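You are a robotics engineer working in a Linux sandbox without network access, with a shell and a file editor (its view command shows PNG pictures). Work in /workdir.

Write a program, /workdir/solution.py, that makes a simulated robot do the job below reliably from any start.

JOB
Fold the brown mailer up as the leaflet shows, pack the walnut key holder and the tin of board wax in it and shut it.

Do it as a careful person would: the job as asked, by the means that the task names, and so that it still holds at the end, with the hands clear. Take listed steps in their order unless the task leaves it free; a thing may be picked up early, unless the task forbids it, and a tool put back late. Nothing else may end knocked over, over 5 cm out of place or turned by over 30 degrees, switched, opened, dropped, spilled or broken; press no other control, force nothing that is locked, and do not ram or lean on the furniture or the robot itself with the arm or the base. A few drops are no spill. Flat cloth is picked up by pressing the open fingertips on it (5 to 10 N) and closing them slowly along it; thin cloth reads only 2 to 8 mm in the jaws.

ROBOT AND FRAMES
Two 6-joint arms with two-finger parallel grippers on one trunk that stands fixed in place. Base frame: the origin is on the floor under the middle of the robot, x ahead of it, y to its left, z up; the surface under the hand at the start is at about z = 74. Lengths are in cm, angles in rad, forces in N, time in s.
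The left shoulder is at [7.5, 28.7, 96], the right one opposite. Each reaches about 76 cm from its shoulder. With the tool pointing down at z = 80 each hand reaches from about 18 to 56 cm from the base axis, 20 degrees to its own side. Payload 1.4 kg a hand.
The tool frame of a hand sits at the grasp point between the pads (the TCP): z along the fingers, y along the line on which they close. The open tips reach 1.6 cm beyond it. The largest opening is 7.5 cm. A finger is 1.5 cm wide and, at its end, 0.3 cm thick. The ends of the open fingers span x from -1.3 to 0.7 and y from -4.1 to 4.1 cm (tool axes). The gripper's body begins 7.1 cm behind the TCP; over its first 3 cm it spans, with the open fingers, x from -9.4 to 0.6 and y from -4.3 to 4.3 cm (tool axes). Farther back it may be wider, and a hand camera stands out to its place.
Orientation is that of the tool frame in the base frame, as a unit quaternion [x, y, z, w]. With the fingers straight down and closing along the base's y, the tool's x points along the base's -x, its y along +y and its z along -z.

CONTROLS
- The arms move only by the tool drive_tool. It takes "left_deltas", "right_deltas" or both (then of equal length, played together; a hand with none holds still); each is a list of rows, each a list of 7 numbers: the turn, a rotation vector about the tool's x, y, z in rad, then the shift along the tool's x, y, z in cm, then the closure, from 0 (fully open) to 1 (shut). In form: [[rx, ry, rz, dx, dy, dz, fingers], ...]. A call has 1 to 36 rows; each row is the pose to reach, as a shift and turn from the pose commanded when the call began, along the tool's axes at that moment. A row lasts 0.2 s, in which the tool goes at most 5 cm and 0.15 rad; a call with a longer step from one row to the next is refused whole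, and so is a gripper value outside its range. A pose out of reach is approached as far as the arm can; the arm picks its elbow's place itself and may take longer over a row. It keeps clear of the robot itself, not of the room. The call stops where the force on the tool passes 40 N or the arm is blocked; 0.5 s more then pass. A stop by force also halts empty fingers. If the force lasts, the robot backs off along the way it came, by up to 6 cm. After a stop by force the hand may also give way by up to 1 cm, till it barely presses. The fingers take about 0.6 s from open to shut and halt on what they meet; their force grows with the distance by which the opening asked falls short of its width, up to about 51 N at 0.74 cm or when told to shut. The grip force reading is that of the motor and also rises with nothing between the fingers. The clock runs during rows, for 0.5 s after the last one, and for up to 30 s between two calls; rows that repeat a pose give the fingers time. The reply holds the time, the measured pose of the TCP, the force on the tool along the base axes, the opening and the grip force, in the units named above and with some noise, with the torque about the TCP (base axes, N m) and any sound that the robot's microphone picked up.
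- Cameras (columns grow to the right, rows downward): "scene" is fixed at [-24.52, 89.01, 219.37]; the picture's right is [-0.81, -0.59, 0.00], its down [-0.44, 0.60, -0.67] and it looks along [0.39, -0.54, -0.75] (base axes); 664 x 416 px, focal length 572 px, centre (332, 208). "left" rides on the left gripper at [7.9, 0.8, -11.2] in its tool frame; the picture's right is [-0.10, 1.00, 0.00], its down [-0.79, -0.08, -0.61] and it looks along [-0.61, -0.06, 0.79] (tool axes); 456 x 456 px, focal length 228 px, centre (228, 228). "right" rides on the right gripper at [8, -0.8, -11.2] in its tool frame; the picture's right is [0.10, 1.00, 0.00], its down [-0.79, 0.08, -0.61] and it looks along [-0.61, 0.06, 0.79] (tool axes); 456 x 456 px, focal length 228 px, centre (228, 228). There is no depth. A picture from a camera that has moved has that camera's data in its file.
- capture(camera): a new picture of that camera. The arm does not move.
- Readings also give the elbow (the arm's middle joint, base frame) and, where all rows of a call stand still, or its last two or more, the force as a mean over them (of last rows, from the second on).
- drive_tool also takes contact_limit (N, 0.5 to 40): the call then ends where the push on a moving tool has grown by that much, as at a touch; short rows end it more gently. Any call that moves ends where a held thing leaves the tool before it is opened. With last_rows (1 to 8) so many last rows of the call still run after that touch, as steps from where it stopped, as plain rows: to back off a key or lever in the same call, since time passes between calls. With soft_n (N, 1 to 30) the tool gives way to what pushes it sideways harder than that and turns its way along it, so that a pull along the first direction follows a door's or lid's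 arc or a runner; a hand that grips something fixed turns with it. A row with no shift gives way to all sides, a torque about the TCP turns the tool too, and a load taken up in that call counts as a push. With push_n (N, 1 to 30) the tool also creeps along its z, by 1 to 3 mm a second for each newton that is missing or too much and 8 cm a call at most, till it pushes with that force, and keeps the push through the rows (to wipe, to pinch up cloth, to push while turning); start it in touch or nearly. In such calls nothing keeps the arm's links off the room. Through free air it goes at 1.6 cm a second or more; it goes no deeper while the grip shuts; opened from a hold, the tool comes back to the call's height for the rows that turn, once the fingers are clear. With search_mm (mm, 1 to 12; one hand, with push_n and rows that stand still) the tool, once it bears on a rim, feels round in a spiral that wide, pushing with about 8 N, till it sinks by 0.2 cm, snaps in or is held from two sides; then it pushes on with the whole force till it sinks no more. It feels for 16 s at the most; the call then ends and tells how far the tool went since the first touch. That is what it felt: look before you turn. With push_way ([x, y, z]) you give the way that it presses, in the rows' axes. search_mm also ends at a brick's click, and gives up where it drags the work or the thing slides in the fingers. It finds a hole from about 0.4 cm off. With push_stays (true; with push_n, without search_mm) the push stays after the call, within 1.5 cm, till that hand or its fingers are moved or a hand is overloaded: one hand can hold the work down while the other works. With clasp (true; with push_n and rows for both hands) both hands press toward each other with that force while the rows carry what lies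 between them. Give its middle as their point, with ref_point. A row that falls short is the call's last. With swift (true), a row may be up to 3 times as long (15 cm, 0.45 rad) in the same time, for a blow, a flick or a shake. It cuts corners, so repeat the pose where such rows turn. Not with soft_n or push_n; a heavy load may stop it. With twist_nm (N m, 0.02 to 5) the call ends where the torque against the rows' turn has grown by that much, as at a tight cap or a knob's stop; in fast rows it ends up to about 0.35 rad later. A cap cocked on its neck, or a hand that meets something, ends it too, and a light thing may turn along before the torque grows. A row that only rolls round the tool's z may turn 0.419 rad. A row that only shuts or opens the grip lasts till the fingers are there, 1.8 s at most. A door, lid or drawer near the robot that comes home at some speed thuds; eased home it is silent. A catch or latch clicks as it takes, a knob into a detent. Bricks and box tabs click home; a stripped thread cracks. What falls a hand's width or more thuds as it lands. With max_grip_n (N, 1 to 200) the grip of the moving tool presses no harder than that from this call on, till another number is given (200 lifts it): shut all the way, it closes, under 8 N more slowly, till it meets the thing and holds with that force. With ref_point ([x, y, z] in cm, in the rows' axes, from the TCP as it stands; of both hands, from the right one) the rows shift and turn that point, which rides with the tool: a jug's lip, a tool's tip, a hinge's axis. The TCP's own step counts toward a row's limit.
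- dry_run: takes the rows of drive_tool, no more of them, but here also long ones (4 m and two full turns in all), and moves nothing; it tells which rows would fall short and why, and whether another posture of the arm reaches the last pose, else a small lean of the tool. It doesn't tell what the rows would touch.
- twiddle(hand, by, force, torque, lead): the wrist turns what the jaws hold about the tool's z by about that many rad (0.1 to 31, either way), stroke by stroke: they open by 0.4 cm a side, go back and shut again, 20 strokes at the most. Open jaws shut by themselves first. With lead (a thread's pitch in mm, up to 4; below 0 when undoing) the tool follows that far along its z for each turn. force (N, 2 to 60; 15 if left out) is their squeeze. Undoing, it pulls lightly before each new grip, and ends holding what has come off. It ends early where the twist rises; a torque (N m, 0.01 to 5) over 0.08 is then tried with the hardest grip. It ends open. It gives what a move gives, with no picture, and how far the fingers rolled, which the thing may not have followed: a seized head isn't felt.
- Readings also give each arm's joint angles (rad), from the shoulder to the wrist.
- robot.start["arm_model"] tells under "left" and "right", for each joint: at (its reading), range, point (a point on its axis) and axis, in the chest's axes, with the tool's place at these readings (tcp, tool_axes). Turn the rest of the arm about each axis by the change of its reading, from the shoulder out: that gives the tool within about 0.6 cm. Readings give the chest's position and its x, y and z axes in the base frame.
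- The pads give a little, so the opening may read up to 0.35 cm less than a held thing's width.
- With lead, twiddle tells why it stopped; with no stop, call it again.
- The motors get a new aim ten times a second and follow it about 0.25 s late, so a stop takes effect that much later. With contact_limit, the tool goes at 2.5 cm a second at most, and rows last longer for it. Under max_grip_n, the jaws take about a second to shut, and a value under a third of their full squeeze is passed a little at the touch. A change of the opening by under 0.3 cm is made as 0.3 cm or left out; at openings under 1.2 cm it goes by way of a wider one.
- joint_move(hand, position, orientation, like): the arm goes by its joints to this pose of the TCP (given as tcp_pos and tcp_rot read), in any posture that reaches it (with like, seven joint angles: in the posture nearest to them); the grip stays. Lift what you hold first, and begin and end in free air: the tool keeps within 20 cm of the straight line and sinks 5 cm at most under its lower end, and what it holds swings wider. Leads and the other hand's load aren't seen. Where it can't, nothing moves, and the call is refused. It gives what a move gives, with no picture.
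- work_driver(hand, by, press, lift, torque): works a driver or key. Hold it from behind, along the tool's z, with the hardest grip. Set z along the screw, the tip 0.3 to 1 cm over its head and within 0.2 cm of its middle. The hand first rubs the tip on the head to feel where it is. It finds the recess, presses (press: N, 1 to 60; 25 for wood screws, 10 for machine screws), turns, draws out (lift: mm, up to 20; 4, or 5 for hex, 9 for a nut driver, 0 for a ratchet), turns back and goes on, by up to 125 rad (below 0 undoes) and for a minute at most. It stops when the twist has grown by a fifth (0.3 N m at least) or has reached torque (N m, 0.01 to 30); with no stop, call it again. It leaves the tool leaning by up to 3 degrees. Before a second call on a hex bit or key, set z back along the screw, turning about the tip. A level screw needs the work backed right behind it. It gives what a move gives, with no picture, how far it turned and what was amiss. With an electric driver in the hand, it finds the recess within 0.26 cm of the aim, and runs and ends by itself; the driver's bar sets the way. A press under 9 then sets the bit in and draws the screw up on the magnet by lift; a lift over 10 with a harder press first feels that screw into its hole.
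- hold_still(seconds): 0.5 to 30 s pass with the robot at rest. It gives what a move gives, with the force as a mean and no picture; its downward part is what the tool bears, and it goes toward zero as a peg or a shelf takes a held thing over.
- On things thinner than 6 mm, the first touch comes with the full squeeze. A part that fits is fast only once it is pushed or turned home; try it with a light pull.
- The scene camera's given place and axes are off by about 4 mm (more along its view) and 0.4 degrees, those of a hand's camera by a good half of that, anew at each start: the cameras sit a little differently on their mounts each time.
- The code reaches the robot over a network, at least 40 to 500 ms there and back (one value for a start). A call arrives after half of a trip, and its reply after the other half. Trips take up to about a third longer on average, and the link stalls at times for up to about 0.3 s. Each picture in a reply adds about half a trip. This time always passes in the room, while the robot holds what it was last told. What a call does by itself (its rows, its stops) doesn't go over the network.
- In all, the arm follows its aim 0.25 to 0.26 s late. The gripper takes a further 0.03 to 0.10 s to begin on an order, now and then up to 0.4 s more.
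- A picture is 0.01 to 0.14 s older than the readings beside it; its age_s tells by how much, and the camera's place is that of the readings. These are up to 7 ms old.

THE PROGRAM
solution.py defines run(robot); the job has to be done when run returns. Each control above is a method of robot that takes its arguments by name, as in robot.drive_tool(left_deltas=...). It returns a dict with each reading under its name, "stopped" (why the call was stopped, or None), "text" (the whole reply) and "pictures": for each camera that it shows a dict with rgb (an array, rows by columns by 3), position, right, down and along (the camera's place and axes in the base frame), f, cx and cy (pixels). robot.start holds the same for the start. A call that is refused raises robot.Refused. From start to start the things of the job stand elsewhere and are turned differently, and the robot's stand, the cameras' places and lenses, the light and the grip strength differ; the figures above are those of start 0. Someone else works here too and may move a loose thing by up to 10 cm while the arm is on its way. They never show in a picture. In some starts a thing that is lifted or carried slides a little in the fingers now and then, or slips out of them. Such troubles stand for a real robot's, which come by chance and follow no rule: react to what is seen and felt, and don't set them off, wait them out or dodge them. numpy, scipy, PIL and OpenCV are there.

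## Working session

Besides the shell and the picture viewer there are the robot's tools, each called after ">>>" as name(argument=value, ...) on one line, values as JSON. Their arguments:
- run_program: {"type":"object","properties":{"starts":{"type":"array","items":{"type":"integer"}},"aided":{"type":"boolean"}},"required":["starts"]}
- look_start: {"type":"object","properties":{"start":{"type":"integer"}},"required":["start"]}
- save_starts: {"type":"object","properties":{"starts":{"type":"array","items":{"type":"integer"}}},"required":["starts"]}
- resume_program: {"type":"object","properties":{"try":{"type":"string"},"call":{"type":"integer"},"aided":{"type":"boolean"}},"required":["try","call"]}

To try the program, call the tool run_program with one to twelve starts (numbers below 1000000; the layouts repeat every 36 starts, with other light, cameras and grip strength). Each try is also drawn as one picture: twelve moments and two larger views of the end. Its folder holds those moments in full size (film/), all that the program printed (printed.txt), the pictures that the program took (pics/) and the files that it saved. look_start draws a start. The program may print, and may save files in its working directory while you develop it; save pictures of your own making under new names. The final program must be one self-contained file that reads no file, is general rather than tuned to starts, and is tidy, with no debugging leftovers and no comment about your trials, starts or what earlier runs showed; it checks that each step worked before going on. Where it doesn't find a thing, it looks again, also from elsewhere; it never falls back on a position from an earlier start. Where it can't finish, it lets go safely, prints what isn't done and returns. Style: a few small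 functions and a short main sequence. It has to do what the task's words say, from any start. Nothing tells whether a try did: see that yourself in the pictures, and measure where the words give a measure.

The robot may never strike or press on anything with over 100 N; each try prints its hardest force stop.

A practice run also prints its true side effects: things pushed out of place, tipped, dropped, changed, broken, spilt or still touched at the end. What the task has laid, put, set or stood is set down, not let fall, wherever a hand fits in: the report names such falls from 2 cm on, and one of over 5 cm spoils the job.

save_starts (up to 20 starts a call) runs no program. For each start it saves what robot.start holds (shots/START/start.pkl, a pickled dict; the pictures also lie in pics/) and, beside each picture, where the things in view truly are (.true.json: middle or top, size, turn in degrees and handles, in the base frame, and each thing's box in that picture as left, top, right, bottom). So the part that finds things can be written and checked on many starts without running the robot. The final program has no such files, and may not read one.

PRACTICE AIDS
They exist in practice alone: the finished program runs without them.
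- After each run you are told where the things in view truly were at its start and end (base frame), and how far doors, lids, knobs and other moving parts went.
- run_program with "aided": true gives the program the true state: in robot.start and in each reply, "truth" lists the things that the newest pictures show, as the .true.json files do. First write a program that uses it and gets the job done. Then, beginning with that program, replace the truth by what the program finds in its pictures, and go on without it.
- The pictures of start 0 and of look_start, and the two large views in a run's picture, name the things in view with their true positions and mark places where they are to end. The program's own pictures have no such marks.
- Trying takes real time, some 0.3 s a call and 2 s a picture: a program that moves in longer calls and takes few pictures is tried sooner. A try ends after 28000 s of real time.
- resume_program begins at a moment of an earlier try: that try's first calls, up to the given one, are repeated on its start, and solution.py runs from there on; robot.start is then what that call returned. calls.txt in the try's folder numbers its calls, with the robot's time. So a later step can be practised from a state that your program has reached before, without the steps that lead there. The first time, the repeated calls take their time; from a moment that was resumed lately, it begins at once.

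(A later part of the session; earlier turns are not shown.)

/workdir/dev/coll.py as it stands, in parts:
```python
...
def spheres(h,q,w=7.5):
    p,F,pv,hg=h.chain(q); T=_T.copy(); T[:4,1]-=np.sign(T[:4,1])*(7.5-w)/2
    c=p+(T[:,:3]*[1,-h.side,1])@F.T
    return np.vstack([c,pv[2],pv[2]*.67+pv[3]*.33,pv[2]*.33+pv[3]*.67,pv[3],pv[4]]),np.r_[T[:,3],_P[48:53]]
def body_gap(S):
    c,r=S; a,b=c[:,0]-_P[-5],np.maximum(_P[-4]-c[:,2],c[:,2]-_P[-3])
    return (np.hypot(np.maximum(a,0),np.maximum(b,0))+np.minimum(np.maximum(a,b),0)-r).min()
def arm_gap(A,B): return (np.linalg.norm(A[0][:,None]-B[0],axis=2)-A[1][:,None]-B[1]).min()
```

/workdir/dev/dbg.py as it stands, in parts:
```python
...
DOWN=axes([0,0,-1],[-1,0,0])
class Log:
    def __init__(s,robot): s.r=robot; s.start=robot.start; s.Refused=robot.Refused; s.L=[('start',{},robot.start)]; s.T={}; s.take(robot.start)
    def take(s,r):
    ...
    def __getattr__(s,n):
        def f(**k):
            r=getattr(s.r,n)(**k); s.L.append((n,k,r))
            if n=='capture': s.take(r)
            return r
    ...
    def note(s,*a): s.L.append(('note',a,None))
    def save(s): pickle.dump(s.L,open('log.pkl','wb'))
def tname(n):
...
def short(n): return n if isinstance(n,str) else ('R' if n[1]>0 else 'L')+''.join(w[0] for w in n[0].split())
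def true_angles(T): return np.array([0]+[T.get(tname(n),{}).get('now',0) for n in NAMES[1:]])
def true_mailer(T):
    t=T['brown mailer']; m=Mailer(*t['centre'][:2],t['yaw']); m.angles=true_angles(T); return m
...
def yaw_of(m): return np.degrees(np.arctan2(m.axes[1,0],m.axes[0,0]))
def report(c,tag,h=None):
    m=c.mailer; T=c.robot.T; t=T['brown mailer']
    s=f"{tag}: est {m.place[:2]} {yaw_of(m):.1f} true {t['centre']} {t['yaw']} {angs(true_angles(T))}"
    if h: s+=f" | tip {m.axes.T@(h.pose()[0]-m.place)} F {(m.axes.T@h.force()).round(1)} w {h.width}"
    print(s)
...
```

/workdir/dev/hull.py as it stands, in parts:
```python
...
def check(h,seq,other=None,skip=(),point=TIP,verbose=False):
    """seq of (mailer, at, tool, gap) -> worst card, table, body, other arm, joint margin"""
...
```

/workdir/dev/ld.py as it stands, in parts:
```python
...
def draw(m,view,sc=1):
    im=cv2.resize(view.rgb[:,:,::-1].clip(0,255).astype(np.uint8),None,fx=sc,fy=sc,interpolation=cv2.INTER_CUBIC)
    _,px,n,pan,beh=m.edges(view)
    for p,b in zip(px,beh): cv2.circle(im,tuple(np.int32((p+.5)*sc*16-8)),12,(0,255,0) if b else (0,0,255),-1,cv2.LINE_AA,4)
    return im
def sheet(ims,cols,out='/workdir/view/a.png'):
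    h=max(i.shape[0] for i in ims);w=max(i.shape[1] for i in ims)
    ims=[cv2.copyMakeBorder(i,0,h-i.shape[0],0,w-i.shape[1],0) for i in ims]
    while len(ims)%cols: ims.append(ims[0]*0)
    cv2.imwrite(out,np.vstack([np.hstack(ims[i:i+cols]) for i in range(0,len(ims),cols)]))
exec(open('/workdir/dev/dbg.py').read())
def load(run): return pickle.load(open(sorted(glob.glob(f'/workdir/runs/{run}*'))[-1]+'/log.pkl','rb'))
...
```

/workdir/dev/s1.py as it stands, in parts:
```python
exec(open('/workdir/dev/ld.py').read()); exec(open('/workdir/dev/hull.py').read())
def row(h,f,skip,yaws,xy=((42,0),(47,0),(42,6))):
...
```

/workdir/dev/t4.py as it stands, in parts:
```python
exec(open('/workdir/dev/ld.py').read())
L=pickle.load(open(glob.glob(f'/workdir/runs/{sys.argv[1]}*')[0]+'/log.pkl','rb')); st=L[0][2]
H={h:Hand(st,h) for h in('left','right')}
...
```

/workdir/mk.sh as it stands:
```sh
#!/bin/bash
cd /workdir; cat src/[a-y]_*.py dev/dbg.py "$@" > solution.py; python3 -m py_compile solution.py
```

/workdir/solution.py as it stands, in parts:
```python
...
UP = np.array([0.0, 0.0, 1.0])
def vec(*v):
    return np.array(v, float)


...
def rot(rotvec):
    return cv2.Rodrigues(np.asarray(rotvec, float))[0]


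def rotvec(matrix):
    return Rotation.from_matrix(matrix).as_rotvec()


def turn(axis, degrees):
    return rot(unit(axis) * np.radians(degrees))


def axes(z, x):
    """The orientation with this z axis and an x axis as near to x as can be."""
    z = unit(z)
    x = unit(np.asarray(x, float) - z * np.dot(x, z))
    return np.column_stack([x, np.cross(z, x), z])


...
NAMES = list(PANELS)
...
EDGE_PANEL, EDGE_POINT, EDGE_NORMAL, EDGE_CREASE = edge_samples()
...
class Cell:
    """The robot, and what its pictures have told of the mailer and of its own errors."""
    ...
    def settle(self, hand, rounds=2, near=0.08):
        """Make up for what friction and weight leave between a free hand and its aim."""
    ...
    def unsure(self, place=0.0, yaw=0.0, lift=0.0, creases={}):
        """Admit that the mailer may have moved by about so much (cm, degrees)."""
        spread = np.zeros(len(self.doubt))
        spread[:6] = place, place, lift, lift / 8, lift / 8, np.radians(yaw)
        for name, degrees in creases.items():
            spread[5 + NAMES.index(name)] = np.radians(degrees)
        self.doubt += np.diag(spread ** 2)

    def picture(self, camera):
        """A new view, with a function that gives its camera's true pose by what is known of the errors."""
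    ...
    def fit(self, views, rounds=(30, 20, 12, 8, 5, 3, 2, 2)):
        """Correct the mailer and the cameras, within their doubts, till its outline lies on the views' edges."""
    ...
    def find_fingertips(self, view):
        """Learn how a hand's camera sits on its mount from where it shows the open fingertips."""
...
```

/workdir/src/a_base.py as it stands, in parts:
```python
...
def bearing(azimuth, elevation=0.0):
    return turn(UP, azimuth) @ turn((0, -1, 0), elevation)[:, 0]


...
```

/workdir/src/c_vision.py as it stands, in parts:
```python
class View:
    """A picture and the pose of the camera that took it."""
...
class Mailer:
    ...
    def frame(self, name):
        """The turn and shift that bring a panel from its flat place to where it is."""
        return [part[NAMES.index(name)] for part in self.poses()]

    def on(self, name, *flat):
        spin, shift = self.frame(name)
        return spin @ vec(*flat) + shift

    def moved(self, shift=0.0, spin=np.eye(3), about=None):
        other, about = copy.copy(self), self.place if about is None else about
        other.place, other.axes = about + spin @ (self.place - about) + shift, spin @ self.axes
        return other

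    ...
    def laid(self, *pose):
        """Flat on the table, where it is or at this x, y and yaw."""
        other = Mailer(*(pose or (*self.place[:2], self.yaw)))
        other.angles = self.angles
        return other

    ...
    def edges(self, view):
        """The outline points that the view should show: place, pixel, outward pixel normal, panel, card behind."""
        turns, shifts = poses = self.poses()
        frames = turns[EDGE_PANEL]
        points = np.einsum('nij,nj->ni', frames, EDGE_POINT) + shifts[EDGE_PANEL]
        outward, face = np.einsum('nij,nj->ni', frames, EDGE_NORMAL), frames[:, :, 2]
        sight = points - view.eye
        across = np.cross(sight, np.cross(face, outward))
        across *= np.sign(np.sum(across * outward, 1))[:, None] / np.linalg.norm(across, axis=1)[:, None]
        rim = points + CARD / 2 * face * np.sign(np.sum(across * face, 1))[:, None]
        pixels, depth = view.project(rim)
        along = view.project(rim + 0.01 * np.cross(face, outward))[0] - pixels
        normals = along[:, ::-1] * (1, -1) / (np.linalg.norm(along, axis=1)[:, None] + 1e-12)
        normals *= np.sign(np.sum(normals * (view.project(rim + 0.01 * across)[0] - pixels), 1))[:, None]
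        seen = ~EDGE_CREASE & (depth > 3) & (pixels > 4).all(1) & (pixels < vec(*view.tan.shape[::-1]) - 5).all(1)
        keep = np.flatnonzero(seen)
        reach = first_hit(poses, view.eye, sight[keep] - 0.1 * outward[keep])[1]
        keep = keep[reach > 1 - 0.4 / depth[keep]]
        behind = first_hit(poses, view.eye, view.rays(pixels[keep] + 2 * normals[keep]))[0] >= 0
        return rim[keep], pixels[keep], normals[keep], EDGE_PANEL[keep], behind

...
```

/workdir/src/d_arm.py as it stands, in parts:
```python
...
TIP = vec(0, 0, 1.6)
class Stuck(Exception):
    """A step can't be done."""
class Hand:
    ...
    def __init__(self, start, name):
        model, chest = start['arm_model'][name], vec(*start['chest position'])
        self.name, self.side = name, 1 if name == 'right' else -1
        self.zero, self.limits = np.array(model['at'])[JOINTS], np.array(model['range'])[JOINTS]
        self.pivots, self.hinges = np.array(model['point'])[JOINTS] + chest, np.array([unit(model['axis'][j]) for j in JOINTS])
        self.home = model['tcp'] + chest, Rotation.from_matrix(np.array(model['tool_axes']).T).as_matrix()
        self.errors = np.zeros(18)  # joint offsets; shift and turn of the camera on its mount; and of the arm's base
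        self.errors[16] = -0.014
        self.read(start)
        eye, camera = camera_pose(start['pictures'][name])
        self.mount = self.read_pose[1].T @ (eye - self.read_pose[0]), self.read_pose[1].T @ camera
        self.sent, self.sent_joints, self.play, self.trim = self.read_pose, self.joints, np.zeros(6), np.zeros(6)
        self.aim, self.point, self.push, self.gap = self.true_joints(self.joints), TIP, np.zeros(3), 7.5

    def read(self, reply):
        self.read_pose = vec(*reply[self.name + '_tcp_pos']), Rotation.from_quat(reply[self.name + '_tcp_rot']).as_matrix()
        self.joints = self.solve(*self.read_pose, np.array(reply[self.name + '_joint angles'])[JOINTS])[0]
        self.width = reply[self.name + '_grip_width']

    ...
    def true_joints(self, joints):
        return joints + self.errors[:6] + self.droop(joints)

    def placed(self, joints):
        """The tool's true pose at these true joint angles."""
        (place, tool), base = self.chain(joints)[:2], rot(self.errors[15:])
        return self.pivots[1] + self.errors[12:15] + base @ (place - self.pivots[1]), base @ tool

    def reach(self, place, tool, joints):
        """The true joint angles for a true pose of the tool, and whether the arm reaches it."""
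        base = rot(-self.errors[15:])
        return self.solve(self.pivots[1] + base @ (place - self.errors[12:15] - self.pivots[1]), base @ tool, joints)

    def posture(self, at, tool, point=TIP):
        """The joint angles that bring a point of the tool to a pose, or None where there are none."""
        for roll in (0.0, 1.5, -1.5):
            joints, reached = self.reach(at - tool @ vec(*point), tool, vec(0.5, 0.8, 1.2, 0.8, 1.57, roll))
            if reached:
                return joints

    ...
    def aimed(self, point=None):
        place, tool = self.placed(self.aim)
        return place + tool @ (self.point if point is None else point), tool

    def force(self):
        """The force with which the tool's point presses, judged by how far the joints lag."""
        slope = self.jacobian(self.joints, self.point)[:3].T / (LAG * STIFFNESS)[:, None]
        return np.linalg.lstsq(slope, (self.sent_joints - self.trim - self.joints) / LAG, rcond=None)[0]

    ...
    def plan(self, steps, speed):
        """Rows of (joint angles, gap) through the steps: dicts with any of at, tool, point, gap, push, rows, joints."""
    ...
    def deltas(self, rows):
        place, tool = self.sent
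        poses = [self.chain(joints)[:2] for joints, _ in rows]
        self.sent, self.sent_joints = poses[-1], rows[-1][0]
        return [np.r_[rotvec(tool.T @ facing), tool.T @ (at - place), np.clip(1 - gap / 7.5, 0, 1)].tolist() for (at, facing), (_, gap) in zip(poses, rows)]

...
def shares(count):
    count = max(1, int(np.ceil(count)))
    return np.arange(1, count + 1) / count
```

```bash
cd /workdir && cat > src/f_moves.py <<'E'
FOLD_KEEPS, FOLD_GIVES = 0.66, 17  # a crease keeps this share of what it is bent by beyond so many degrees


def rest_angle(bent):
    return FOLD_KEEPS * (bent - FOLD_GIVES)


def sweep(first, last, step=10):
    return first + (last - first) * shares(abs(last - first) / step)


def face_grip(panel, side, u, v, heading, camera):
    """A hold on a panel by its faces, given as for the right side of the flat mailer.

    The fingertips lie at u, v and point along the heading; the camera stands at +90 or -90 degrees to it."""
    mirror = vec(side, 1, 1)
    return panel, vec(u, v, 0) * mirror, axes(bearing(heading) * mirror, bearing(heading + camera) * mirror)


def hold_pose(mailer, hold):
    spin, shift = mailer.frame(hold[0])
    return dict(at=spin @ hold[1] + shift, tool=spin @ hold[2], point=TIP)


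def backed(pose, distance):
    return dict(pose, at=pose['at'] - distance * pose['tool'][:, 2])


def swing(hand, pose, gap):
    """A step by the joints to a pose."""
    joints = hand.posture(pose['at'], pose['tool'], pose.get('point', TIP))
    if joints is None:
        raise Stuck(f'the {hand.name} hand does not reach {np.round(pose["at"], 1)}')
    return dict(joints=joints, point=pose.get('point', TIP), gap=gap)


def lookout(hand, target, azimuth=105, elevation=38, distance=42):
    """A step to a pose at the hand's own side from which its camera sees the target clear of the fingers."""
    azimuth *= -hand.side
    tool = axes(-bearing(azimuth, elevation + 15), bearing(azimuth))
    return swing(hand, dict(at=target + distance * bearing(azimuth, elevation), tool=tool, point=hand.mount[0]), 7.5)


def stand_by(cell, *hands):
    cell.move({hand: [lookout(hand, cell.mailer.at(0, 0, 3))] for hand in hands})


def look(cell, place=0.5, yaw=1.5, lift=0.05, creases={}):
    cell.unsure(place, yaw, lift, creases)
    return cell.look('left', 'right')


def shut(cell, hand, panel, rise=0.0):
    """Close the fingers on a panel and note how they hold it."""
    cell.move({hand: [dict(gap=0, at=hand.aimed(TIP)[0] + rise * UP, point=TIP, rows=4)]}, max_grip_n=200)
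    if hand.width < 0.12:
        raise Stuck(f'the {hand.name} hand missed the {panel}')
    look(cell, creases={panel: 3})
    note_hold(cell, hand, panel)


def note_hold(cell, hand, panel):
    (spin, shift), (at, tool) = cell.mailer.frame(panel), hand.pose(TIP)
    spot, facing = spin.T @ (at - shift) * (1, 1, 0), spin.T @ tool * vec(1, 1, 0)[:, None]
    hand.hold = panel, spot, axes(facing[:, 2], facing[:, 0])


def take(cell, hand, hold, gap=3.5, run_up=5.0):
    """Grip a panel by its faces."""
    pose = hold_pose(cell.mailer, hold)
    cell.move({hand: [swing(hand, backed(pose, run_up + 4), gap), backed(pose, run_up)]}, max_grip_n=200)
    look(cell, creases={hold[0]: 2})
    cell.move({hand: [hold_pose(cell.mailer, hold)]}, 1.5)
    cell.settle(hand, 1, 0.2)
    shut(cell, hand, hold[0])


def carry(cell, hand, states, press=0.0, speed=2.0):
    """Move the held panel as it moves through these states of the mailer."""
    cell.move({hand: [dict(hold_pose(state, hand.hold), push=-press * UP) for state in states]}, speed)
    cell.mailer = states[-1].moved()


def let_go(cell, hand, gap=3.5, back=7.0):
    at, tool = hand.pose(TIP)
    hand.hold = None
    cell.move({hand: [dict(at=at, tool=tool, point=TIP, rows=2), dict(gap=gap, rows=3), dict(at=at - back * tool[:, 2])]}, 2.0)
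    hand.trim = np.zeros(6)


def between(first, last):
    """States of the mailer that lead from one place to another."""
    spin = rotvec(last.axes @ first.axes.T)
    count = max(np.linalg.norm(spin) / 0.15, 1)
    return [first.moved((last.place - first.place) * k, rot(spin * k)) for k in shares(count)]


def set_down(cell, hand, x, y, yaw, press=0.0):
    """Carry the mailer, just off the table, to a place on it."""
    goal = cell.mailer.laid(x, y, yaw)
    lifted = cell.mailer.moved(1.5 * UP)
    carry(cell, hand, [lifted] + between(lifted, goal.moved(1.5 * UP)) + [goal])
    if press:
        cell.move({hand: [dict(push=-press * UP, rows=4)]})


E
cat > src/g_fold.py <<'E'
def tipped(mailer, degrees):
    """The mailer with its floor raised about the front crease."""
    return mailer.moved(spin=turn(mailer.way(1, 0, 0), degrees), about=mailer.at(0, -5.9, 0))


def pinch_up_front(cell):
    """Press one finger on the front crease, pinch the wall's edge with the other and roll the wall off the table."""
    hand, mailer = cell.left, cell.mailer
    rest = mailer['front']
    lean, corner, roll = (0, 0, 30) if rest < 9 else (0.7, 0.6, 45)
    tool, gap = axes(mailer.way(lean, 0.035, -1), mailer.way(-1, 0, 0)), 6.3 * np.cos(np.radians(rest)) + 0.7
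    inner, press = np.sign(tool[:, 1] @ mailer.way(0, 1, 0)), -24 * UP
    cell.move({hand: [dict(at=mailer.at(-4, -5.7, 3), tool=tool, point=(corner, inner * gap / 2, 1.6), gap=gap, rows=5)]}, max_grip_n=200)
    look(cell)
    cell.move({hand: [dict(at=mailer.at(-4, -5.7, 0.6))]}, 1)
    cell.settle(hand)
    cell.move({hand: [dict(at=mailer.at(-4, -5.7, 0.15)), dict(point=(corner, inner * 2, 1.6), push=press, rows=5)]}, 0.5)
    cell.move({hand: [dict(gap=0, at=hand.aimed()[0] + mailer.way(0, 0.25, 0), push=press, rows=2)]}, max_grip_n=16)
    crease = mailer.way(-1, 0, 0)
    cell.move({hand: [dict(point=(corner, inner * (hand.width / 2 + 0.1), 1.6), push=press, rows=3), dict(tool=turn(crease, 6) @ tool, push=press)]}, 1)
    cell.move({hand: [dict(tool=turn(crease, roll) @ tool, push=press)]}, 1, max_grip_n=10)
    cell.move({hand: [dict(gap=7.5, rows=4), dict(at=hand.aimed()[0] + 3 * UP)]}, max_grip_n=200)
    hand.trim = np.zeros(6)
    cell.mailer = mailer.bent('front', rest + 11)
    look(cell, 1, 2, creases={'front': 10})


def scoop_front(cell):
    """Get one finger under the half raised front wall and close on it."""
    hand, mailer = cell.left, cell.mailer
    raised = mailer.bent('front', 55)
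    tool = hold_pose(raised, face_grip('front', -1, 3, -10, 122, -90))['tool']
    edge, outward, normal = mailer.on('front', -4, -12.2, -0.15), raised.frame('front')[0] @ vec(0, -1, 0), raised.frame('front')[0][:, 2]
    under = -np.sign(tool[:, 1] @ normal)
    cell.move({hand: [dict(at=mailer.at(-4, -8, 9), point=TIP, gap=4.5),
                      dict(at=edge + 2 * outward - 0.9 * normal, tool=tool, point=(0, under * 2.25, 1.6))]})
    cell.move({hand: [dict(at=edge - 2.6 * outward - 0.9 * normal), dict(at=edge - 2.6 * outward - 0.2 * normal)]}, 1.5)
    cell.move({hand: [dict(gap=2.6, point=(0, under * 1.3, 1.6), rows=4)]})
    cell.mailer = mailer.bent('front', 50)
    cell.unsure(1, 2, 0.1, {'front': 6})
    shut(cell, hand, 'front', 1.0)


def crease_front(cell):
    hand, flat = cell.left, cell.mailer.laid()
    carry(cell, hand, [flat.bent('front', a) for a in sweep(flat['front'], 152)], 7)
    cell.mailer = flat.bent('front', 143)
    look(cell, 1, 3, 0.3, {'front': 6})
    bent, flat = cell.mailer['front'], cell.mailer.laid()
    cell.note('bent', hand)
    carry(cell, hand, [flat.bent('front', a) for a in sweep(bent, rest_angle(bent))])


def take_back_ear(cell):
    holder, hand = cell.right, cell.left
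    flat = cell.mailer.laid()
    carry(cell, holder, [flat.moved(UP), tipped(flat, 15).moved(2 * UP), tipped(flat, 30).moved(3 * UP)])
    look(cell, 1, 3, 1, {'front': 4, 'back': 4, 'lid': 2})
    cell.note('lifted', holder)
    take(cell, hand, face_grip(('back ear', -1), -1, 12.8, 9.3, -143, 90))
    cell.note('ear', hand)
    let_go(cell, holder)
    stand_by(cell, holder)


E
python3 - <<'E'
s=open('/workdir/src/d_arm.py').read()
s=s.replace("        self.aim, self.point, self.push, self.gap = self.true_joints(self.joints), TIP, np.zeros(3), 7.5\n","        self.aim, self.point, self.push, self.gap = self.true_joints(self.joints), TIP, np.zeros(3), 7.5\n        self.hold = None  # the panel in its fingers, and where and how they lie on it\n")
open('/workdir/src/d_arm.py','w').write(s)
s=open('/workdir/src/c_vision.py').read()
s=s.replace("seen = ~EDGE_CREASE & (depth","seen = (~EDGE_CREASE | (np.abs(self.angles[EDGE_PANEL]) > 40)) & (depth")
open('/workdir/src/c_vision.py','w').write(s)
s=open('/workdir/dev/dbg.py').read()
s=s[:s.index('def report')]+'''def note(c,tag,h=None):
    m=c.mailer; T=c.robot.T; t=T['brown mailer']; ta=true_angles(T)
    s=f"[{c.robot.n}] {tag}: {(m.place-[0,0,74]).round(1)} {m.yaw:.0f} t{np.degrees(np.arccos(m.axes[2,2].clip(-1,1))):.0f} true {(np.array(t['centre'])-[0,0,74]).round(1)} {t['yaw']:.0f} t{t['tilt']} "
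    s+=' '.join(f'{short(n)}={x:.0f}/{y:.0f}' for n,x,y in zip(NAMES,m.angles,ta) if max(abs(x),abs(y))>2.5)
    if h: s+=f" | tip {(m.axes.T@(h.pose(TIP)[0]-m.place)).round(1)} F {(m.axes.T@h.force()).round(0)} w {h.width}"
    print(s)
Cell.note=note
def calibrate(c):
    m=c.mailer; c.unsure(1,2); x,y=m.at(0,3,0)[:2]
    for k,(dx,dy,z,yaw,lean) in enumerate([(0,20,94,0,20),(-3,14,86,50,25),(4,16,88,-45,30),(-8,18,84,0,10)]):
        c.move({h:[dict(at=vec(38+dx,np.clip(y,-6,6)-h.side*dy,z),tool=turn((0,1,0),-lean)@turn((h.side,0,0),lean*.6)@turn(UP,h.side*yaw)@DOWN)] for h in c.hands.values()})
        V=[c.picture(n) for n in c.hands]
        for v in V: c.find_fingertips(v)
        c.fit(V)
CK={}; FITS=[]; RESUME=None
def freeze(o): return {k:v for k,v in vars(o).items()}
def ck(c,name):
    d={k:v for k,v in vars(c).items() if k not in('robot','hands','left','right','mailer')}
    CK[name]=(c.robot.n,pickle.dumps(dict(cell=d,mailer=c.mailer and freeze(c.mailer),left=freeze(c.left),right=freeze(c.right),T=c.robot.T)))
def thaw(cls,d): o=cls.__new__(cls); vars(o).update(d); return o
_fit=Cell.fit
def _logfit(c,views,*a,**k):
    before=copy.copy(c.mailer); r=_fit(c,views,*a,**k)
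    FITS.append(dict(n=c.robot.n,before=freeze(before),after=freeze(c.mailer),views=[(v.n,v.camera,v.eye,v.axes) for v in views],T=dict(c.robot.T),r=r)); return r
Cell.fit=_logfit
_pic=Cell.picture
def _logpic(c,cam): v=_pic(c,cam); v.n=c.robot.n; return v
Cell.picture=_logpic
def run(robot):
    robot=Log(robot); names=[s.__name__ for s in STEPS]; first=0
    if RESUME:
        import base64,zlib; name,robot.n,d=pickle.loads(zlib.decompress(base64.b85decode(RESUME))); d=pickle.loads(d)
        c=thaw(Cell,d['cell']); c.robot=robot; robot.T=d['T']; c.mailer=thaw(Mailer,d['mailer']); c.left,c.right=thaw(Hand,d['left']),thaw(Hand,d['right']); c.hands=dict(left=c.left,right=c.right)
        first=names.index(name)+1
    else: c=Cell(robot)
    try:
        for s in STEPS[first:]: s(c); c.note('== '+s.__name__); ck(c,s.__name__)
    except Stuck as e:
        import traceback; print('STUCK',e,[f'{f.name}:{f.lineno}' for f in traceback.extract_tb(e.__traceback__)][1:])
        if 'DRY' not in globals(): look(c); c.note('end')
    finally: robot.save()
'''
s=s.replace("s.T={}; s.take","s.T={}; s.n=0; s.take").replace("r=getattr(s.r,n)(**k); s.L.append((n,k,r))","r=getattr(s.r,n)(**k); s.n+=1; r['n']=s.n; s.L.append((n,k,r))")
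s=s.replace("def save(s): pickle.dump(s.L,open('log.pkl','wb'))","def save(s): pickle.dump(s.L,open('log.pkl','wb')); pickle.dump(CK,open('ck.pkl','wb')); pickle.dump(FITS,open('fits.pkl','wb'))")
open('/workdir/dev/dbg.py','w').write(s)
E
cat > dev/rs.py <<'E'
# append a checkpoint to solution.py: rs.py RUN NAME
import sys,glob,pickle,zlib,base64
d=sorted(glob.glob(f'/workdir/runs/{sys.argv[1]}*'))[-1]; n,s=pickle.load(open(d+'/ck.pkl','rb'))[sys.argv[2]]
open('/workdir/solution.py','a').write(f'\nRESUME={base64.b85encode(zlib.compress(pickle.dumps((sys.argv[2],n,s))))!r}\n'); print('resume',d.split('/')[-1],'call',n)
E
cat > dev/dry.py <<'E'
# kinematic dry run of solution.py: python3 dev/dry.py START
import sys,pickle,json,glob,os,traceback,numpy as np
from scipy.spatial.transform import Rotation
s=sys.argv[1]; G={}
exec(compile(open('/workdir/solution.py').read(),'solution.py','exec'),G); exec(open('/workdir/dev/hull.py').read(),G)
st=pickle.load(open(f'/workdir/shots/{s}/start.pkl','rb'))
st['truth']=[t for f in glob.glob(f'/workdir/shots/{s}/pics/*.true.json') for t in json.load(open(f))['things']]
coll=G['coll']; C=G['Cell']; TIP=G['TIP']; clock=[0,0]
def move(c,steps,speed=3.0,**k):
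    plans={}
    for h,way in steps.items():
        A=[]; cmd=h.command; h.command=lambda q,p,A=A,cmd=cmd:(A.append((q,h.gap)),cmd(q,p))[1]
        try: rows=h.plan(way,speed)
        finally: del h.command
        h.deltas(rows); plans[h]=A
    st=[f for f in traceback.extract_stack() if f.filename=='solution.py' and f.name not in('run','<dictcomp>')]
    W={}; n=max(map(len,plans.values())); clock[0]+=.9+.2*n; pts=G['cloud'](c.mailer) if c.mailer else None
    def keep(k,v,t=''):
        if v<W.get(k,(99,))[0]: W[k]=(v,t)
    for i in range(n):
        Q={h:(plans[h][min(i,len(plans[h])-1)] if h in plans else (h.aim,h.gap)) for h in c.hands.values()}
        S={h:coll.spheres(h,*Q[h]) for h in Q}; keep('arms',coll.arm_gap(*S.values())-1)
        for h in Q:
            at,R=h.placed(Q[h][0]); at=at+R@TIP; N=h.name[0]
            if h in plans: keep(N+' body',coll.body_gap(S[h])-1); keep(N+' table',G['table_gap'](h,at,R,Q[h][1])-1); keep(N+' joint',G['margin'](h,Q[h][0])*10)
            if pts is not None and not any(f.name=='carry' for f in st):
                g,t=G['card_gap'](c.mailer,h,at,R,max(Q[h][1],.3),pts=pts)
                if h in plans and not(t.startswith('tip') and g>-.4): keep(N+' card',g,t)
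    bad={k:v for k,v in W.items() if v[0]<.7}
    if bad: print('   !!',', '.join(f'{k} {v:.1f} {t}' for k,(v,t) in bad.items()),' '.join(f'{f.name}:{f.lineno}' for f in st))
    for h in plans:
        h.joints=h.aim-(h.true_joints(h.aim)-h.aim); h.sent_joints=h.joints; h.width=max(h.gap,.27) if k.get('max_grip_n',200)>20 else 6.3
class Fake: Refused=Exception; start=st
C.move=move; C.fit=lambda *a,**k:100; C.find_fingertips=lambda *a:0; C.picture=lambda *a:clock.__setitem__(1,clock[1]+1)
def note(c,tag,h=None): m=c.mailer; print(tag,m.place.round(1),round(m.yaw),G['angs'](m.angles))
C.note=note; G['Log'].save=lambda s:0; G['DRY']=True
G['run'](Fake()); print('dry time %.0f s, %d pictures'%tuple(clock))
E
cat > dev/fv.py <<'E'
# overlays of logged fits: fv.py RUN lo hi [scale cols]  (call numbers)
exec(open('/workdir/dev/ld.py').read())
d=sorted(glob.glob(f'/workdir/runs/{sys.argv[1]}*'))[-1]; lo,hi=map(int,sys.argv[2:4]); sc=float(sys.argv[4]) if sys.argv[4:] else .75
P={r['n']:r for n,k,r in load(sys.argv[1])[1:] if n=='capture'}; ims=[]
for f in pickle.load(open(d+'/fits.pkl','rb')):
    if lo<=f['n']<=hi:
        for n,cam,eye,ax in f['views']:
            v=View(P[n]['pictures'][cam]); v.eye,v.axes=eye,ax; v.rgb=255*(P[n]['pictures'][cam]['rgb']/255.)**.8
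            im=draw(thaw(Mailer,f['after']),v,max(sc,1)) if 'raw' not in sys.argv else cv2.resize(v.rgb[:,:,::-1].astype(np.uint8),None,fx=max(sc,1),fy=max(sc,1),interpolation=cv2.INTER_CUBIC)
            if sc<1: im=cv2.resize(im,None,fx=sc,fy=sc,interpolation=cv2.INTER_AREA)
            cv2.putText(im,f'{n} {cam}',(3,14),0,.5,(0,255,255),1); ims.append(im)
print(len(ims)); sheet(ims[:16],int(sys.argv[5]) if sys.argv[5:] else 4)
E
cat > exp/f1.py <<'E'
def begin(c):
    c.mailer=true_mailer(c.robot.T); calibrate(c); stand_by(c,c.right)
def pinch(c):
    for k in range(4):
        pinch_up_front(c); c.note('pinch')
        if c.mailer['front']>21: break
def scoop(c):
    scoop_front(c); c.note('scooped',c.left); print(c.left.hold[1])
def front(c):
    m=c.mailer; set_down(c,c.left,46,3,-58); look(c,1,3,.1,{'front':4}); c.note('placed'); note_hold(c,c.left,'front')
    crease_front(c); set_down(c,c.left,46,1,-78); let_go(c,c.left); stand_by(c,c.left); look(c,1,3,.1,{'front':5})
def hold(c):
    take(c,c.right,face_grip('front',1,3,-9.5,115,-90))
STEPS=[begin,pinch,scoop,front,hold,take_back_ear]
E
./mk.sh exp/f1.py && python3 dev/dry.py 9
```

```text
== begin [44.8  1.3 74.2] -76 
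   !! l joint 0.7  pinch:826 pinch_up_front:712
pinch [44.8  1.3 74.2] -76 front=11
pinch [44.8  1.3 74.2] -76 front=22
== pinch [44.8  1.3 74.2] -76 front=22
   !! l card -0.4 tip:front scoop:829 scoop_front:728
   !! l card -0.5 tip:front scoop:829 scoop_front:731 shut:639
scooped [44.8  1.3 74.2] -76 front=50
[-4.01 -9.39 -0.  ]
== scoop [44.8  1.3 74.2] -76 front=50
placed [46.   3.  74.2] -58 front=50
   !! l table 0.3  front:832 crease_front:736 carry:664
bent [46.   3.  74.2] -58 front=143
== front [46.   1.  74.2] -78 front=83
== hold [46.   1.  74.2] -78 front=83
lifted [45.2  0.8 80.1] -78 front=83
STUCK the left hand does not reach [53.5 23.  87.5] ['take_back_ear:750', 'take:655', 'swing:617']
dry time 85 s, 30 pictures
```

```bash
cd /workdir && cat >> src/g_fold.py <<'E'
def crease_back(cell, x, y):
    hand, start = cell.left, cell.mailer.laid(x, y, -70)
    ready = tipped(start, 35).bent('back', 0)
    carry(cell, hand, between(cell.mailer, ready.moved(1.5 * UP)) + [ready])

    def state(angle):
        swung = start.moved(spin=turn(UP, np.interp(angle, (60, 130), (0, -18))), about=start.at(-9.8, -5.9, 0))
        return tipped(swung, np.interp(angle, (0, 50), (35, 7))).bent('back', angle)

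    for part in ((0, 50), (50, 90), (90, 132)):
        carry(cell, hand, [state(a) for a in sweep(*part)], 4)
        look(cell, 1, 3, 0.7, {'back': 6, 'lid': 2, ('back ear', -1): 5})
        cell.note('back', hand)
    bent, flat = cell.mailer['back'], cell.mailer.laid()
    carry(cell, hand, [flat.bent('back', a) for a in sweep(bent, rest_angle(bent))])


E
python3 - <<'E'
s=open('/workdir/exp/f1.py').read()
s=s.replace("set_down(c,c.left,46,1,-78)","set_down(c,c.left,45,0,-64)").replace("STEPS=[begin,pinch,scoop,front,hold,take_back_ear]",'''def back(c):
    look(c,1,4,1,{'front':3,'back':5,'lid':2,('back ear',-1):5}); c.note('hang',c.left)
    crease_back(c,46,0); let_go(c,c.left); stand_by(c,c.left); look(c,1,3,.1,{'back':8,'front':2,'lid':2,('back ear',-1):5})
STEPS=[begin,pinch,scoop,front,hold,take_back_ear,back]''')
open('/workdir/exp/f1.py','w').write(s)
E
./mk.sh exp/f1.py && python3 dev/dry.py 9
```

```text
== begin [44.8  1.3 74.2] -76 
   !! l joint 0.7  pinch:843 pinch_up_front:712
pinch [44.8  1.3 74.2] -76 front=11
pinch [44.8  1.3 74.2] -76 front=22
== pinch [44.8  1.3 74.2] -76 front=22
   !! l card -0.4 tip:front scoop:846 scoop_front:728
   !! l card -0.5 tip:front scoop:846 scoop_front:731 shut:639
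scooped [44.8  1.3 74.2] -76 front=50
[-4.01 -9.39 -0.  ]
== scoop [44.8  1.3 74.2] -76 front=50
placed [46.   3.  74.2] -58 front=50
   !! l table 0.3  front:849 crease_front:736 carry:664
bent [46.   3.  74.2] -58 front=143
== front [45.   0.  74.2] -64 front=83
== hold [45.   0.  74.2] -64 front=83
lifted [44.3 -0.3 80.1] -64 front=83
STUCK the left hand does not reach [47.  23.2 87.5] ['take_back_ear:750', 'take:655', 'swing:617']
dry time 84 s, 30 pictures
```

```bash
cd /workdir && cat > dev/s1.py <<'E'
exec(open('/workdir/dev/ld.py').read()); exec(open('/workdir/dev/hull.py').read())
Y=range(-90,-20,10); print(list(Y))
for b,z in ((30,3),(45,1),(55,0)):
    print(b,z)
    for x,y in ((42,0),(46,0),(42,-6)):
        o=[]
        for yaw in Y:
            m=tipped(state(x,y,yaw,front=80),b).moved(z*UP); p=hold_pose(m,face_grip(('back ear',-1),-1,12.8,9.3,-143,90)); r=hold_pose(m,face_grip('front',1,3,-9.5,122,-90))
            W=check(HL,[(m,backed(p,d)['at'],p['tool'],3.5) for d in (7,0)]); V=check(HR,[(m,r['at'],r['tool'],.3)])
            o.append('%4.1f/%4.1f|%4.1f/%4.1f '%(W['joint'],min(W['body'],20),V['joint'],min(V['body'],20)))
        print('  ',x,'%2d'%y,' '.join(o))
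m=tipped(state(45,0,-64,front=80),30).moved(3*UP); p=hold_pose(m,face_grip(('back ear',-1),-1,12.8,9.3,-143,90)); print(HL.reach(p['at']-p['tool']@TIP,p['tool'],vec(.5,.8,1.2,.8,1.57,0)))
E
time python3 dev/s1.py
```

```text
[-90, -80, -70, -60, -50, -40, -30]
30 3
   42  0 -1.0/20.0| 0.4/ 4.8  -1.0/20.0| 0.4/ 5.1  -1.0/20.0| 0.4/ 5.9   0.0/17.1| 0.5/ 7.3   0.3/11.4| 0.2/ 9.3   0.3/ 5.7|-1.0/20.0   0.3/ 0.5|-1.0/20.0 
   46  0 -1.0/20.0| 0.5/ 8.0  -1.0/20.0| 0.5/ 8.7  -1.0/20.0| 0.5/ 9.9  -1.0/20.0| 0.4/11.3   0.3/15.4| 0.1/13.3   0.3/ 9.7|-1.0/20.0   0.4/ 4.5|-1.0/20.0 
   42 -6 -1.0/20.0| 0.3/ 4.8  -1.0/20.0| 0.2/ 5.1  -1.0/19.7| 0.3/ 5.9   0.3/17.1| 0.2/ 7.3   0.3/11.4|-1.0/20.0   0.4/ 5.7|-1.0/20.0   0.2/ 0.5|-1.0/20.0 
45 1
   42  0 -1.0/20.0| 0.3/-1.0  -1.0/20.0| 0.1/-0.8   0.0/20.0| 0.1/-0.4   0.4/15.0| 0.3/ 1.5   0.4/ 9.3| 0.2/ 5.3   0.5/ 4.0|-1.0/20.0   0.2/ 0.2|-1.0/20.0 
   46  0 -1.0/20.0| 0.3/-0.2  -1.0/20.0| 0.2/ 0.3  -1.0/20.0| 0.3/ 1.8   0.4/19.0| 0.4/ 4.7   0.4/13.2| 0.1/ 9.0   0.5/ 7.9|-1.0/20.0   0.4/ 3.3|-1.0/20.0 
   42 -6 -1.0/20.0|-1.0/20.0  -1.0/20.0|-1.0/20.0   0.3/20.0| 0.0/-0.2   0.4/15.0| 0.2/ 2.2   0.5/ 9.3|-1.0/20.0   0.4/ 4.0|-1.0/20.0   0.2/ 0.2|-1.0/20.0 
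55 0
   42  0 -1.0/20.0|-1.0/20.0  -1.0/20.0|-1.0/20.0   0.3/18.3|-1.0/20.0   0.5/13.1|-1.0/20.0   0.5/ 7.7| 0.1/ 1.1   0.4/ 3.3|-1.0/20.0   0.2/ 1.4|-1.0/20.0 
   46  0 -1.0/20.0|-1.0/20.0  -1.0/20.0|-1.0/20.0   0.2/20.0|-1.0/20.0   0.5/17.0|-1.0/20.0   0.5/11.6| 0.2/ 5.2   0.6/ 6.8|-1.0/20.0   0.3/ 3.0|-1.0/20.0 
   42 -6 -1.0/19.2|-1.0/20.0   0.1/20.0|-1.0/20.0   0.5/18.3|-1.0/20.0   0.5/13.1|-1.0/20.0   0.6/ 7.7|-1.0/20.0   0.4/ 3.3|-1.0/20.0   0.2/ 1.4|-1.0/20.0 
(array([-0.02,  1.12,  1.08,  1.38,  0.34, -0.88]), True)
real	0m1.484s
user	0m1.582s
sys	0m0.108s
```

```bash
cd /workdir && sed -i 's/set_down(c,c.left,45,0,-64)/set_down(c,c.left,45,-1,-58)/; s/3,-9.5,115,-90/3,-9.5,122,-90/' exp/f1.py && sed -i 's/tipped(flat, 15).moved(2 \* UP), tipped(flat, 30).moved(3 \* UP)/tipped(flat, 20).moved(2 * UP), tipped(flat, 40).moved(2 * UP)/; s/start = cell.left, cell.mailer.laid(x, y, -70)/start = cell.left, cell.mailer.laid(x, y, -64)/; s/(60, 130), (0, -18)/(50, 130), (0, -24)/' src/g_fold.py && ./mk.sh exp/f1.py && python3 dev/dry.py 9 | tail -14
```

```text
== front [45.  -1.  74.2] -58 front=83
== hold [45.  -1.  74.2] -58 front=83
lifted [43.8 -1.7 79.9] -58 front=83
   !! l card 0.6 palm:Lw take_back_ear:750 take:657
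ear [43.8 -1.7 79.9] -58 front=83
== take_back_ear [43.8 -1.7 79.9] -58 front=83
hang [43.8 -1.7 79.9] -58 front=83
back [46.  -0.  74.9] -64 front=83 back=50
back [44.5 -1.9 74.9] -76 front=83 back=90
back [42.6 -3.4 74.9] -88 front=83 back=132
   !! l table 0.7  back:854 crease_back:770 carry:664
   !! l table 0.7 , l card 0.6 palm:Lw back:854 let_go:671
== back [42.6 -3.4 74.2] -88 front=83 back=76
dry time 117 s, 44 pictures
```

>>> run_program(starts=[9], aided=true)

```text
start 9: the program ran to its end; ended at 68 s after 45 calls; force stops 0; side effects: none; picture: runs/042_start9/film.png
truly, at the start (base frame, cm): brown mailer middle [44.8, 1.3, 74.1], turned -76.0 degrees; walnut key holder middle [42.8, 35.0, 74.9], turned 156.0 degrees; brown mailer inside top [45.2, 1.4, 74.3], turned -76.0 degrees; tin of board wax middle [42.3, -29.7, 74.9], turned 151.0 degrees; brown mailer left front ear middle [33.3, 10.9, 74.1], turned to -0.0 degrees (shut 90.0, open 0.0); brown mailer right front ear middle [39.1, -12.6, 74.1], turned to -0.0 degrees (shut 90.0, open 0.0); brown mailer left outer wall middle [41.7, 13.9, 74.1], turned to -0.0 degrees (shut 90.0, open 0.0); brown mailer left wall top middle [40.9, 17.3, 74.1], turned to 0.0 degrees (shut 90.0, open 0.0); brown mailer left inner wall middle [40.1, 20.6, 74.1], turned to 0.0 degrees (shut 90.0, open 0.0); brown mailer front wall middle [36.1, -0.9, 74.1], turned to 0.0 degrees (shut 90.0, open 0.0); brown mailer right outer wall middle [48.0, -11.3, 74.1], turned to -0.0 degrees (shut 90.0, open 0.0); brown mailer right wall top middle [48.8, -14.7, 74.1], turned to 0.0 degrees (shut 90.0, open 0.0); brown mailer left back ear middle [50.6, 15.2, 74.1], turned to 0.0 degrees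 (shut 90.0, open 0.0); brown mailer right inner wall middle [49.6, -18.1, 74.1], turned to 0.0 degrees (shut 90.0, open 0.0); brown mailer back wall middle [53.6, 3.5, 74.1], turned to -0.0 degrees (shut 90.0, open 0.0); brown mailer right back ear middle [56.4, -8.3, 74.1], turned to 0.0 degrees (shut 90.0, open 0.0)
truly, at the end (base frame, cm): brown mailer middle [46.0, 0.4, 74.2], turned -77.0 degrees; walnut key holder middle [42.8, 35.0, 74.9], turned 156.0 degrees; brown mailer inside top [46.4, 0.5, 74.3], turned -77.0 degrees; tin of board wax middle [42.3, -29.7, 74.9], turned 151.0 degrees; brown mailer front wall middle [37.3, -1.7, 75.0], turned to 15.6 degrees (shut 90.0, open 0.0); brown mailer left front ear middle [34.6, 10.1, 74.9], turned to -0.2 degrees (shut 90.0, open 0.0); brown mailer left outer wall middle [42.9, 13.0, 74.2], turned to 0.0 degrees (shut 90.0, open 0.0); brown mailer left wall top middle [42.1, 16.4, 74.2], turned to 0.8 degrees (shut 90.0, open 0.0); brown mailer right front ear middle [40.2, -13.5, 74.9], turned to -0.1 degrees (shut 90.0, open 0.0); brown mailer left inner wall middle [41.3, 19.7, 74.3], turned to 0.8 degrees (shut 90.0, open 0.0); brown mailer back wall middle [54.8, 2.5, 74.2], turned to -0.3 degrees (shut 90.0, open 0.0); brown mailer left back ear middle [51.8, 14.2, 74.2], turned to 0.2 degrees (shut 90.0, open 0.0); brown mailer right outer wall middle [49.0, -12.3, 74.2], turned to 0.1 degrees (shut 90.0, open 0.0); brown mailer right wall top middle [49.8, -15.7, 74.2], turned to 0.3 degrees (shut 90.0, open 0.0); brown mailer right back ear middle [57.5, -9.3, 74.2], turned to 0.4 degrees (shut 90.0, open 0.0); brown mailer right inner wall middle [50.6, -19.0, 74.2], turned to 0.3 degrees (shut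 90.0, open 0.0)
truly, parts that move: brown mailer left front ear turns from 90 (shut) to 0 (open) degrees: -0 at the start, -0.2 to -0 on the way, -0.2 at the end; brown mailer right front ear turns from 90 (shut) to 0 (open) degrees: -0 at the start, -0.1 to -0 on the way, -0.1 at the end; brown mailer left outer wall turns from 90 (shut) to 0 (open) degrees: -0 at the start, -0.1 to -0 on the way, 0 at the end; brown mailer left wall top turns from 90 (shut) to 0 (open) degrees: 0 at the start, 0 to 0.8 on the way, 0.8 at the end; brown mailer left inner wall turns from 90 (shut) to 0 (open) degrees: 0 at the start, 0 to 0.8 on the way, 0.8 at the end; brown mailer front wall turns from 90 (shut) to 0 (open) degrees: 0 at the start, 0 to 48.5 on the way, 15.6 at the end; brown mailer right outer wall turns from 90 (shut) to 0 (open) degrees: -0 at the start, -0 to 0.2 on the way, 0.1 at the end; brown mailer right wall top turns from 90 (shut) to 0 (open) degrees: 0 at the start, 0 to 0.3 on the way, 0.3 at the end
[13] == begin: [44.5  1.4  0.2] -76 t0 true [44.8  1.3  0.1] -76 t0 
[26] pinch: [44.6  1.4  0.1] -76 t0 true [44.8  1.3  0.2] -76 t0 front=9/10
[39] pinch: [45.7  1.2  0.2] -76 t0 true [45.7  0.9  1.9] -76 t9 front=32/20 back=0/4
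[39] == pinch: [45.7  1.2  0.2] -76 t0 true [45.7  0.9  1.9] -76 t9 front=32/20 back=0/4
STUCK the left hand missed the front ['scoop:846', 'scoop_front:731', 'shut:641']
[45] end: [45.7  0.6  0.2] -77 t0 true [46.   0.4  0.2] -77 t0 front=51/16
```

```bash
cd /workdir && python3 dev/fv.py 042 14 45 1 4; python3 - <<'E'
import pickle
L=pickle.load(open('runs/042_start9/log.pkl','rb'))
for n,k,r in L[14:]:
    if n=='drive_tool': print(r['n'],r['t'],r['left_tcp_pos'],r['left_grip_width'],r['left_grip_force'],r['left_wrist_force'],[l for l in r['text'].split('\n') if 'sound' in l])
E
```

```text
10
14 21.0 [34.14, 2.74, 78.97] 7.0 0.1 [-1.7, 2.6, 0.6] []
17 23.2 [34.16, 2.65, 76.58] 7.0 0.1 [0.7, 0.6, 0.1] []
18 24.4 [34.16, 2.74, 76.53] 7.0 0.1 [-1.8, 1.1, 0.2] []
19 25.7 [34.38, 2.65, 76.51] 7.0 0.0 [-0.2, -0.1, 0.5] []
20 28.0 [34.17, 2.65, 75.69] 7.0 0.0 [-1.0, -0.5, 25.4] []
21 29.4 [34.42, 2.7, 75.7] 6.46 12.5 [-1.9, -1.8, 23.9] []
22 31.7 [34.62, 2.79, 76.08] 6.43 14.9 [-2.6, 0.7, 24.4] []
23 35.0 [35.85, 3.21, 77.16] 6.29 9.4 [-4.7, 1.9, 24.0] []
24 37.0 [35.67, 3.1, 80.19] 7.51 0.1 [-0.7, -0.1, -1.0] []
27 40.0 [34.35, 3.12, 78.76] 6.9 0.1 [0.7, -1.4, -0.2] []
30 42.2 [34.21, 3.17, 76.42] 6.9 0.0 [-0.5, 0.8, 1.5] []
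31 43.5 [34.17, 3.07, 76.41] 6.9 0.0 [0.3, 0.1, 1.3] []
32 44.7 [34.29, 3.12, 76.42] 6.9 0.1 [-0.3, 0.5, 0.7] []
33 47.0 [33.38, 3.91, 75.18] 6.9 0.7 [0.4, -1.3, 21.6] []
34 48.4 [33.39, 3.98, 75.16] 6.7 13.4 [-2.2, -1.7, 23.5] []
35 50.7 [33.76, 4.04, 75.66] 6.26 13.1 [-1.8, 0.5, 22.8] []
36 55.4 [36.09, 4.28, 77.32] 5.92 10.7 [-4.0, 0.2, 24.2] []
37 57.4 [36.6, 3.78, 81.05] 7.51 0.2 [-0.2, 0.0, -1.1] []
40 61.8 [32.44, 2.72, 81.1] 4.49 0.1 [-1.1, 0.3, 1.4] []
41 63.9 [35.84, 2.79, 78.5] 4.49 0.1 [-1.0, -1.0, 0.2] []
42 65.9 [35.9, 2.93, 78.45] 2.58 0.1 [-0.3, -1.0, -1.4] []
43 67.8 [35.82, 3.18, 79.2] 0.0 40.0 [0.5, -0.7, -2.4] []
```

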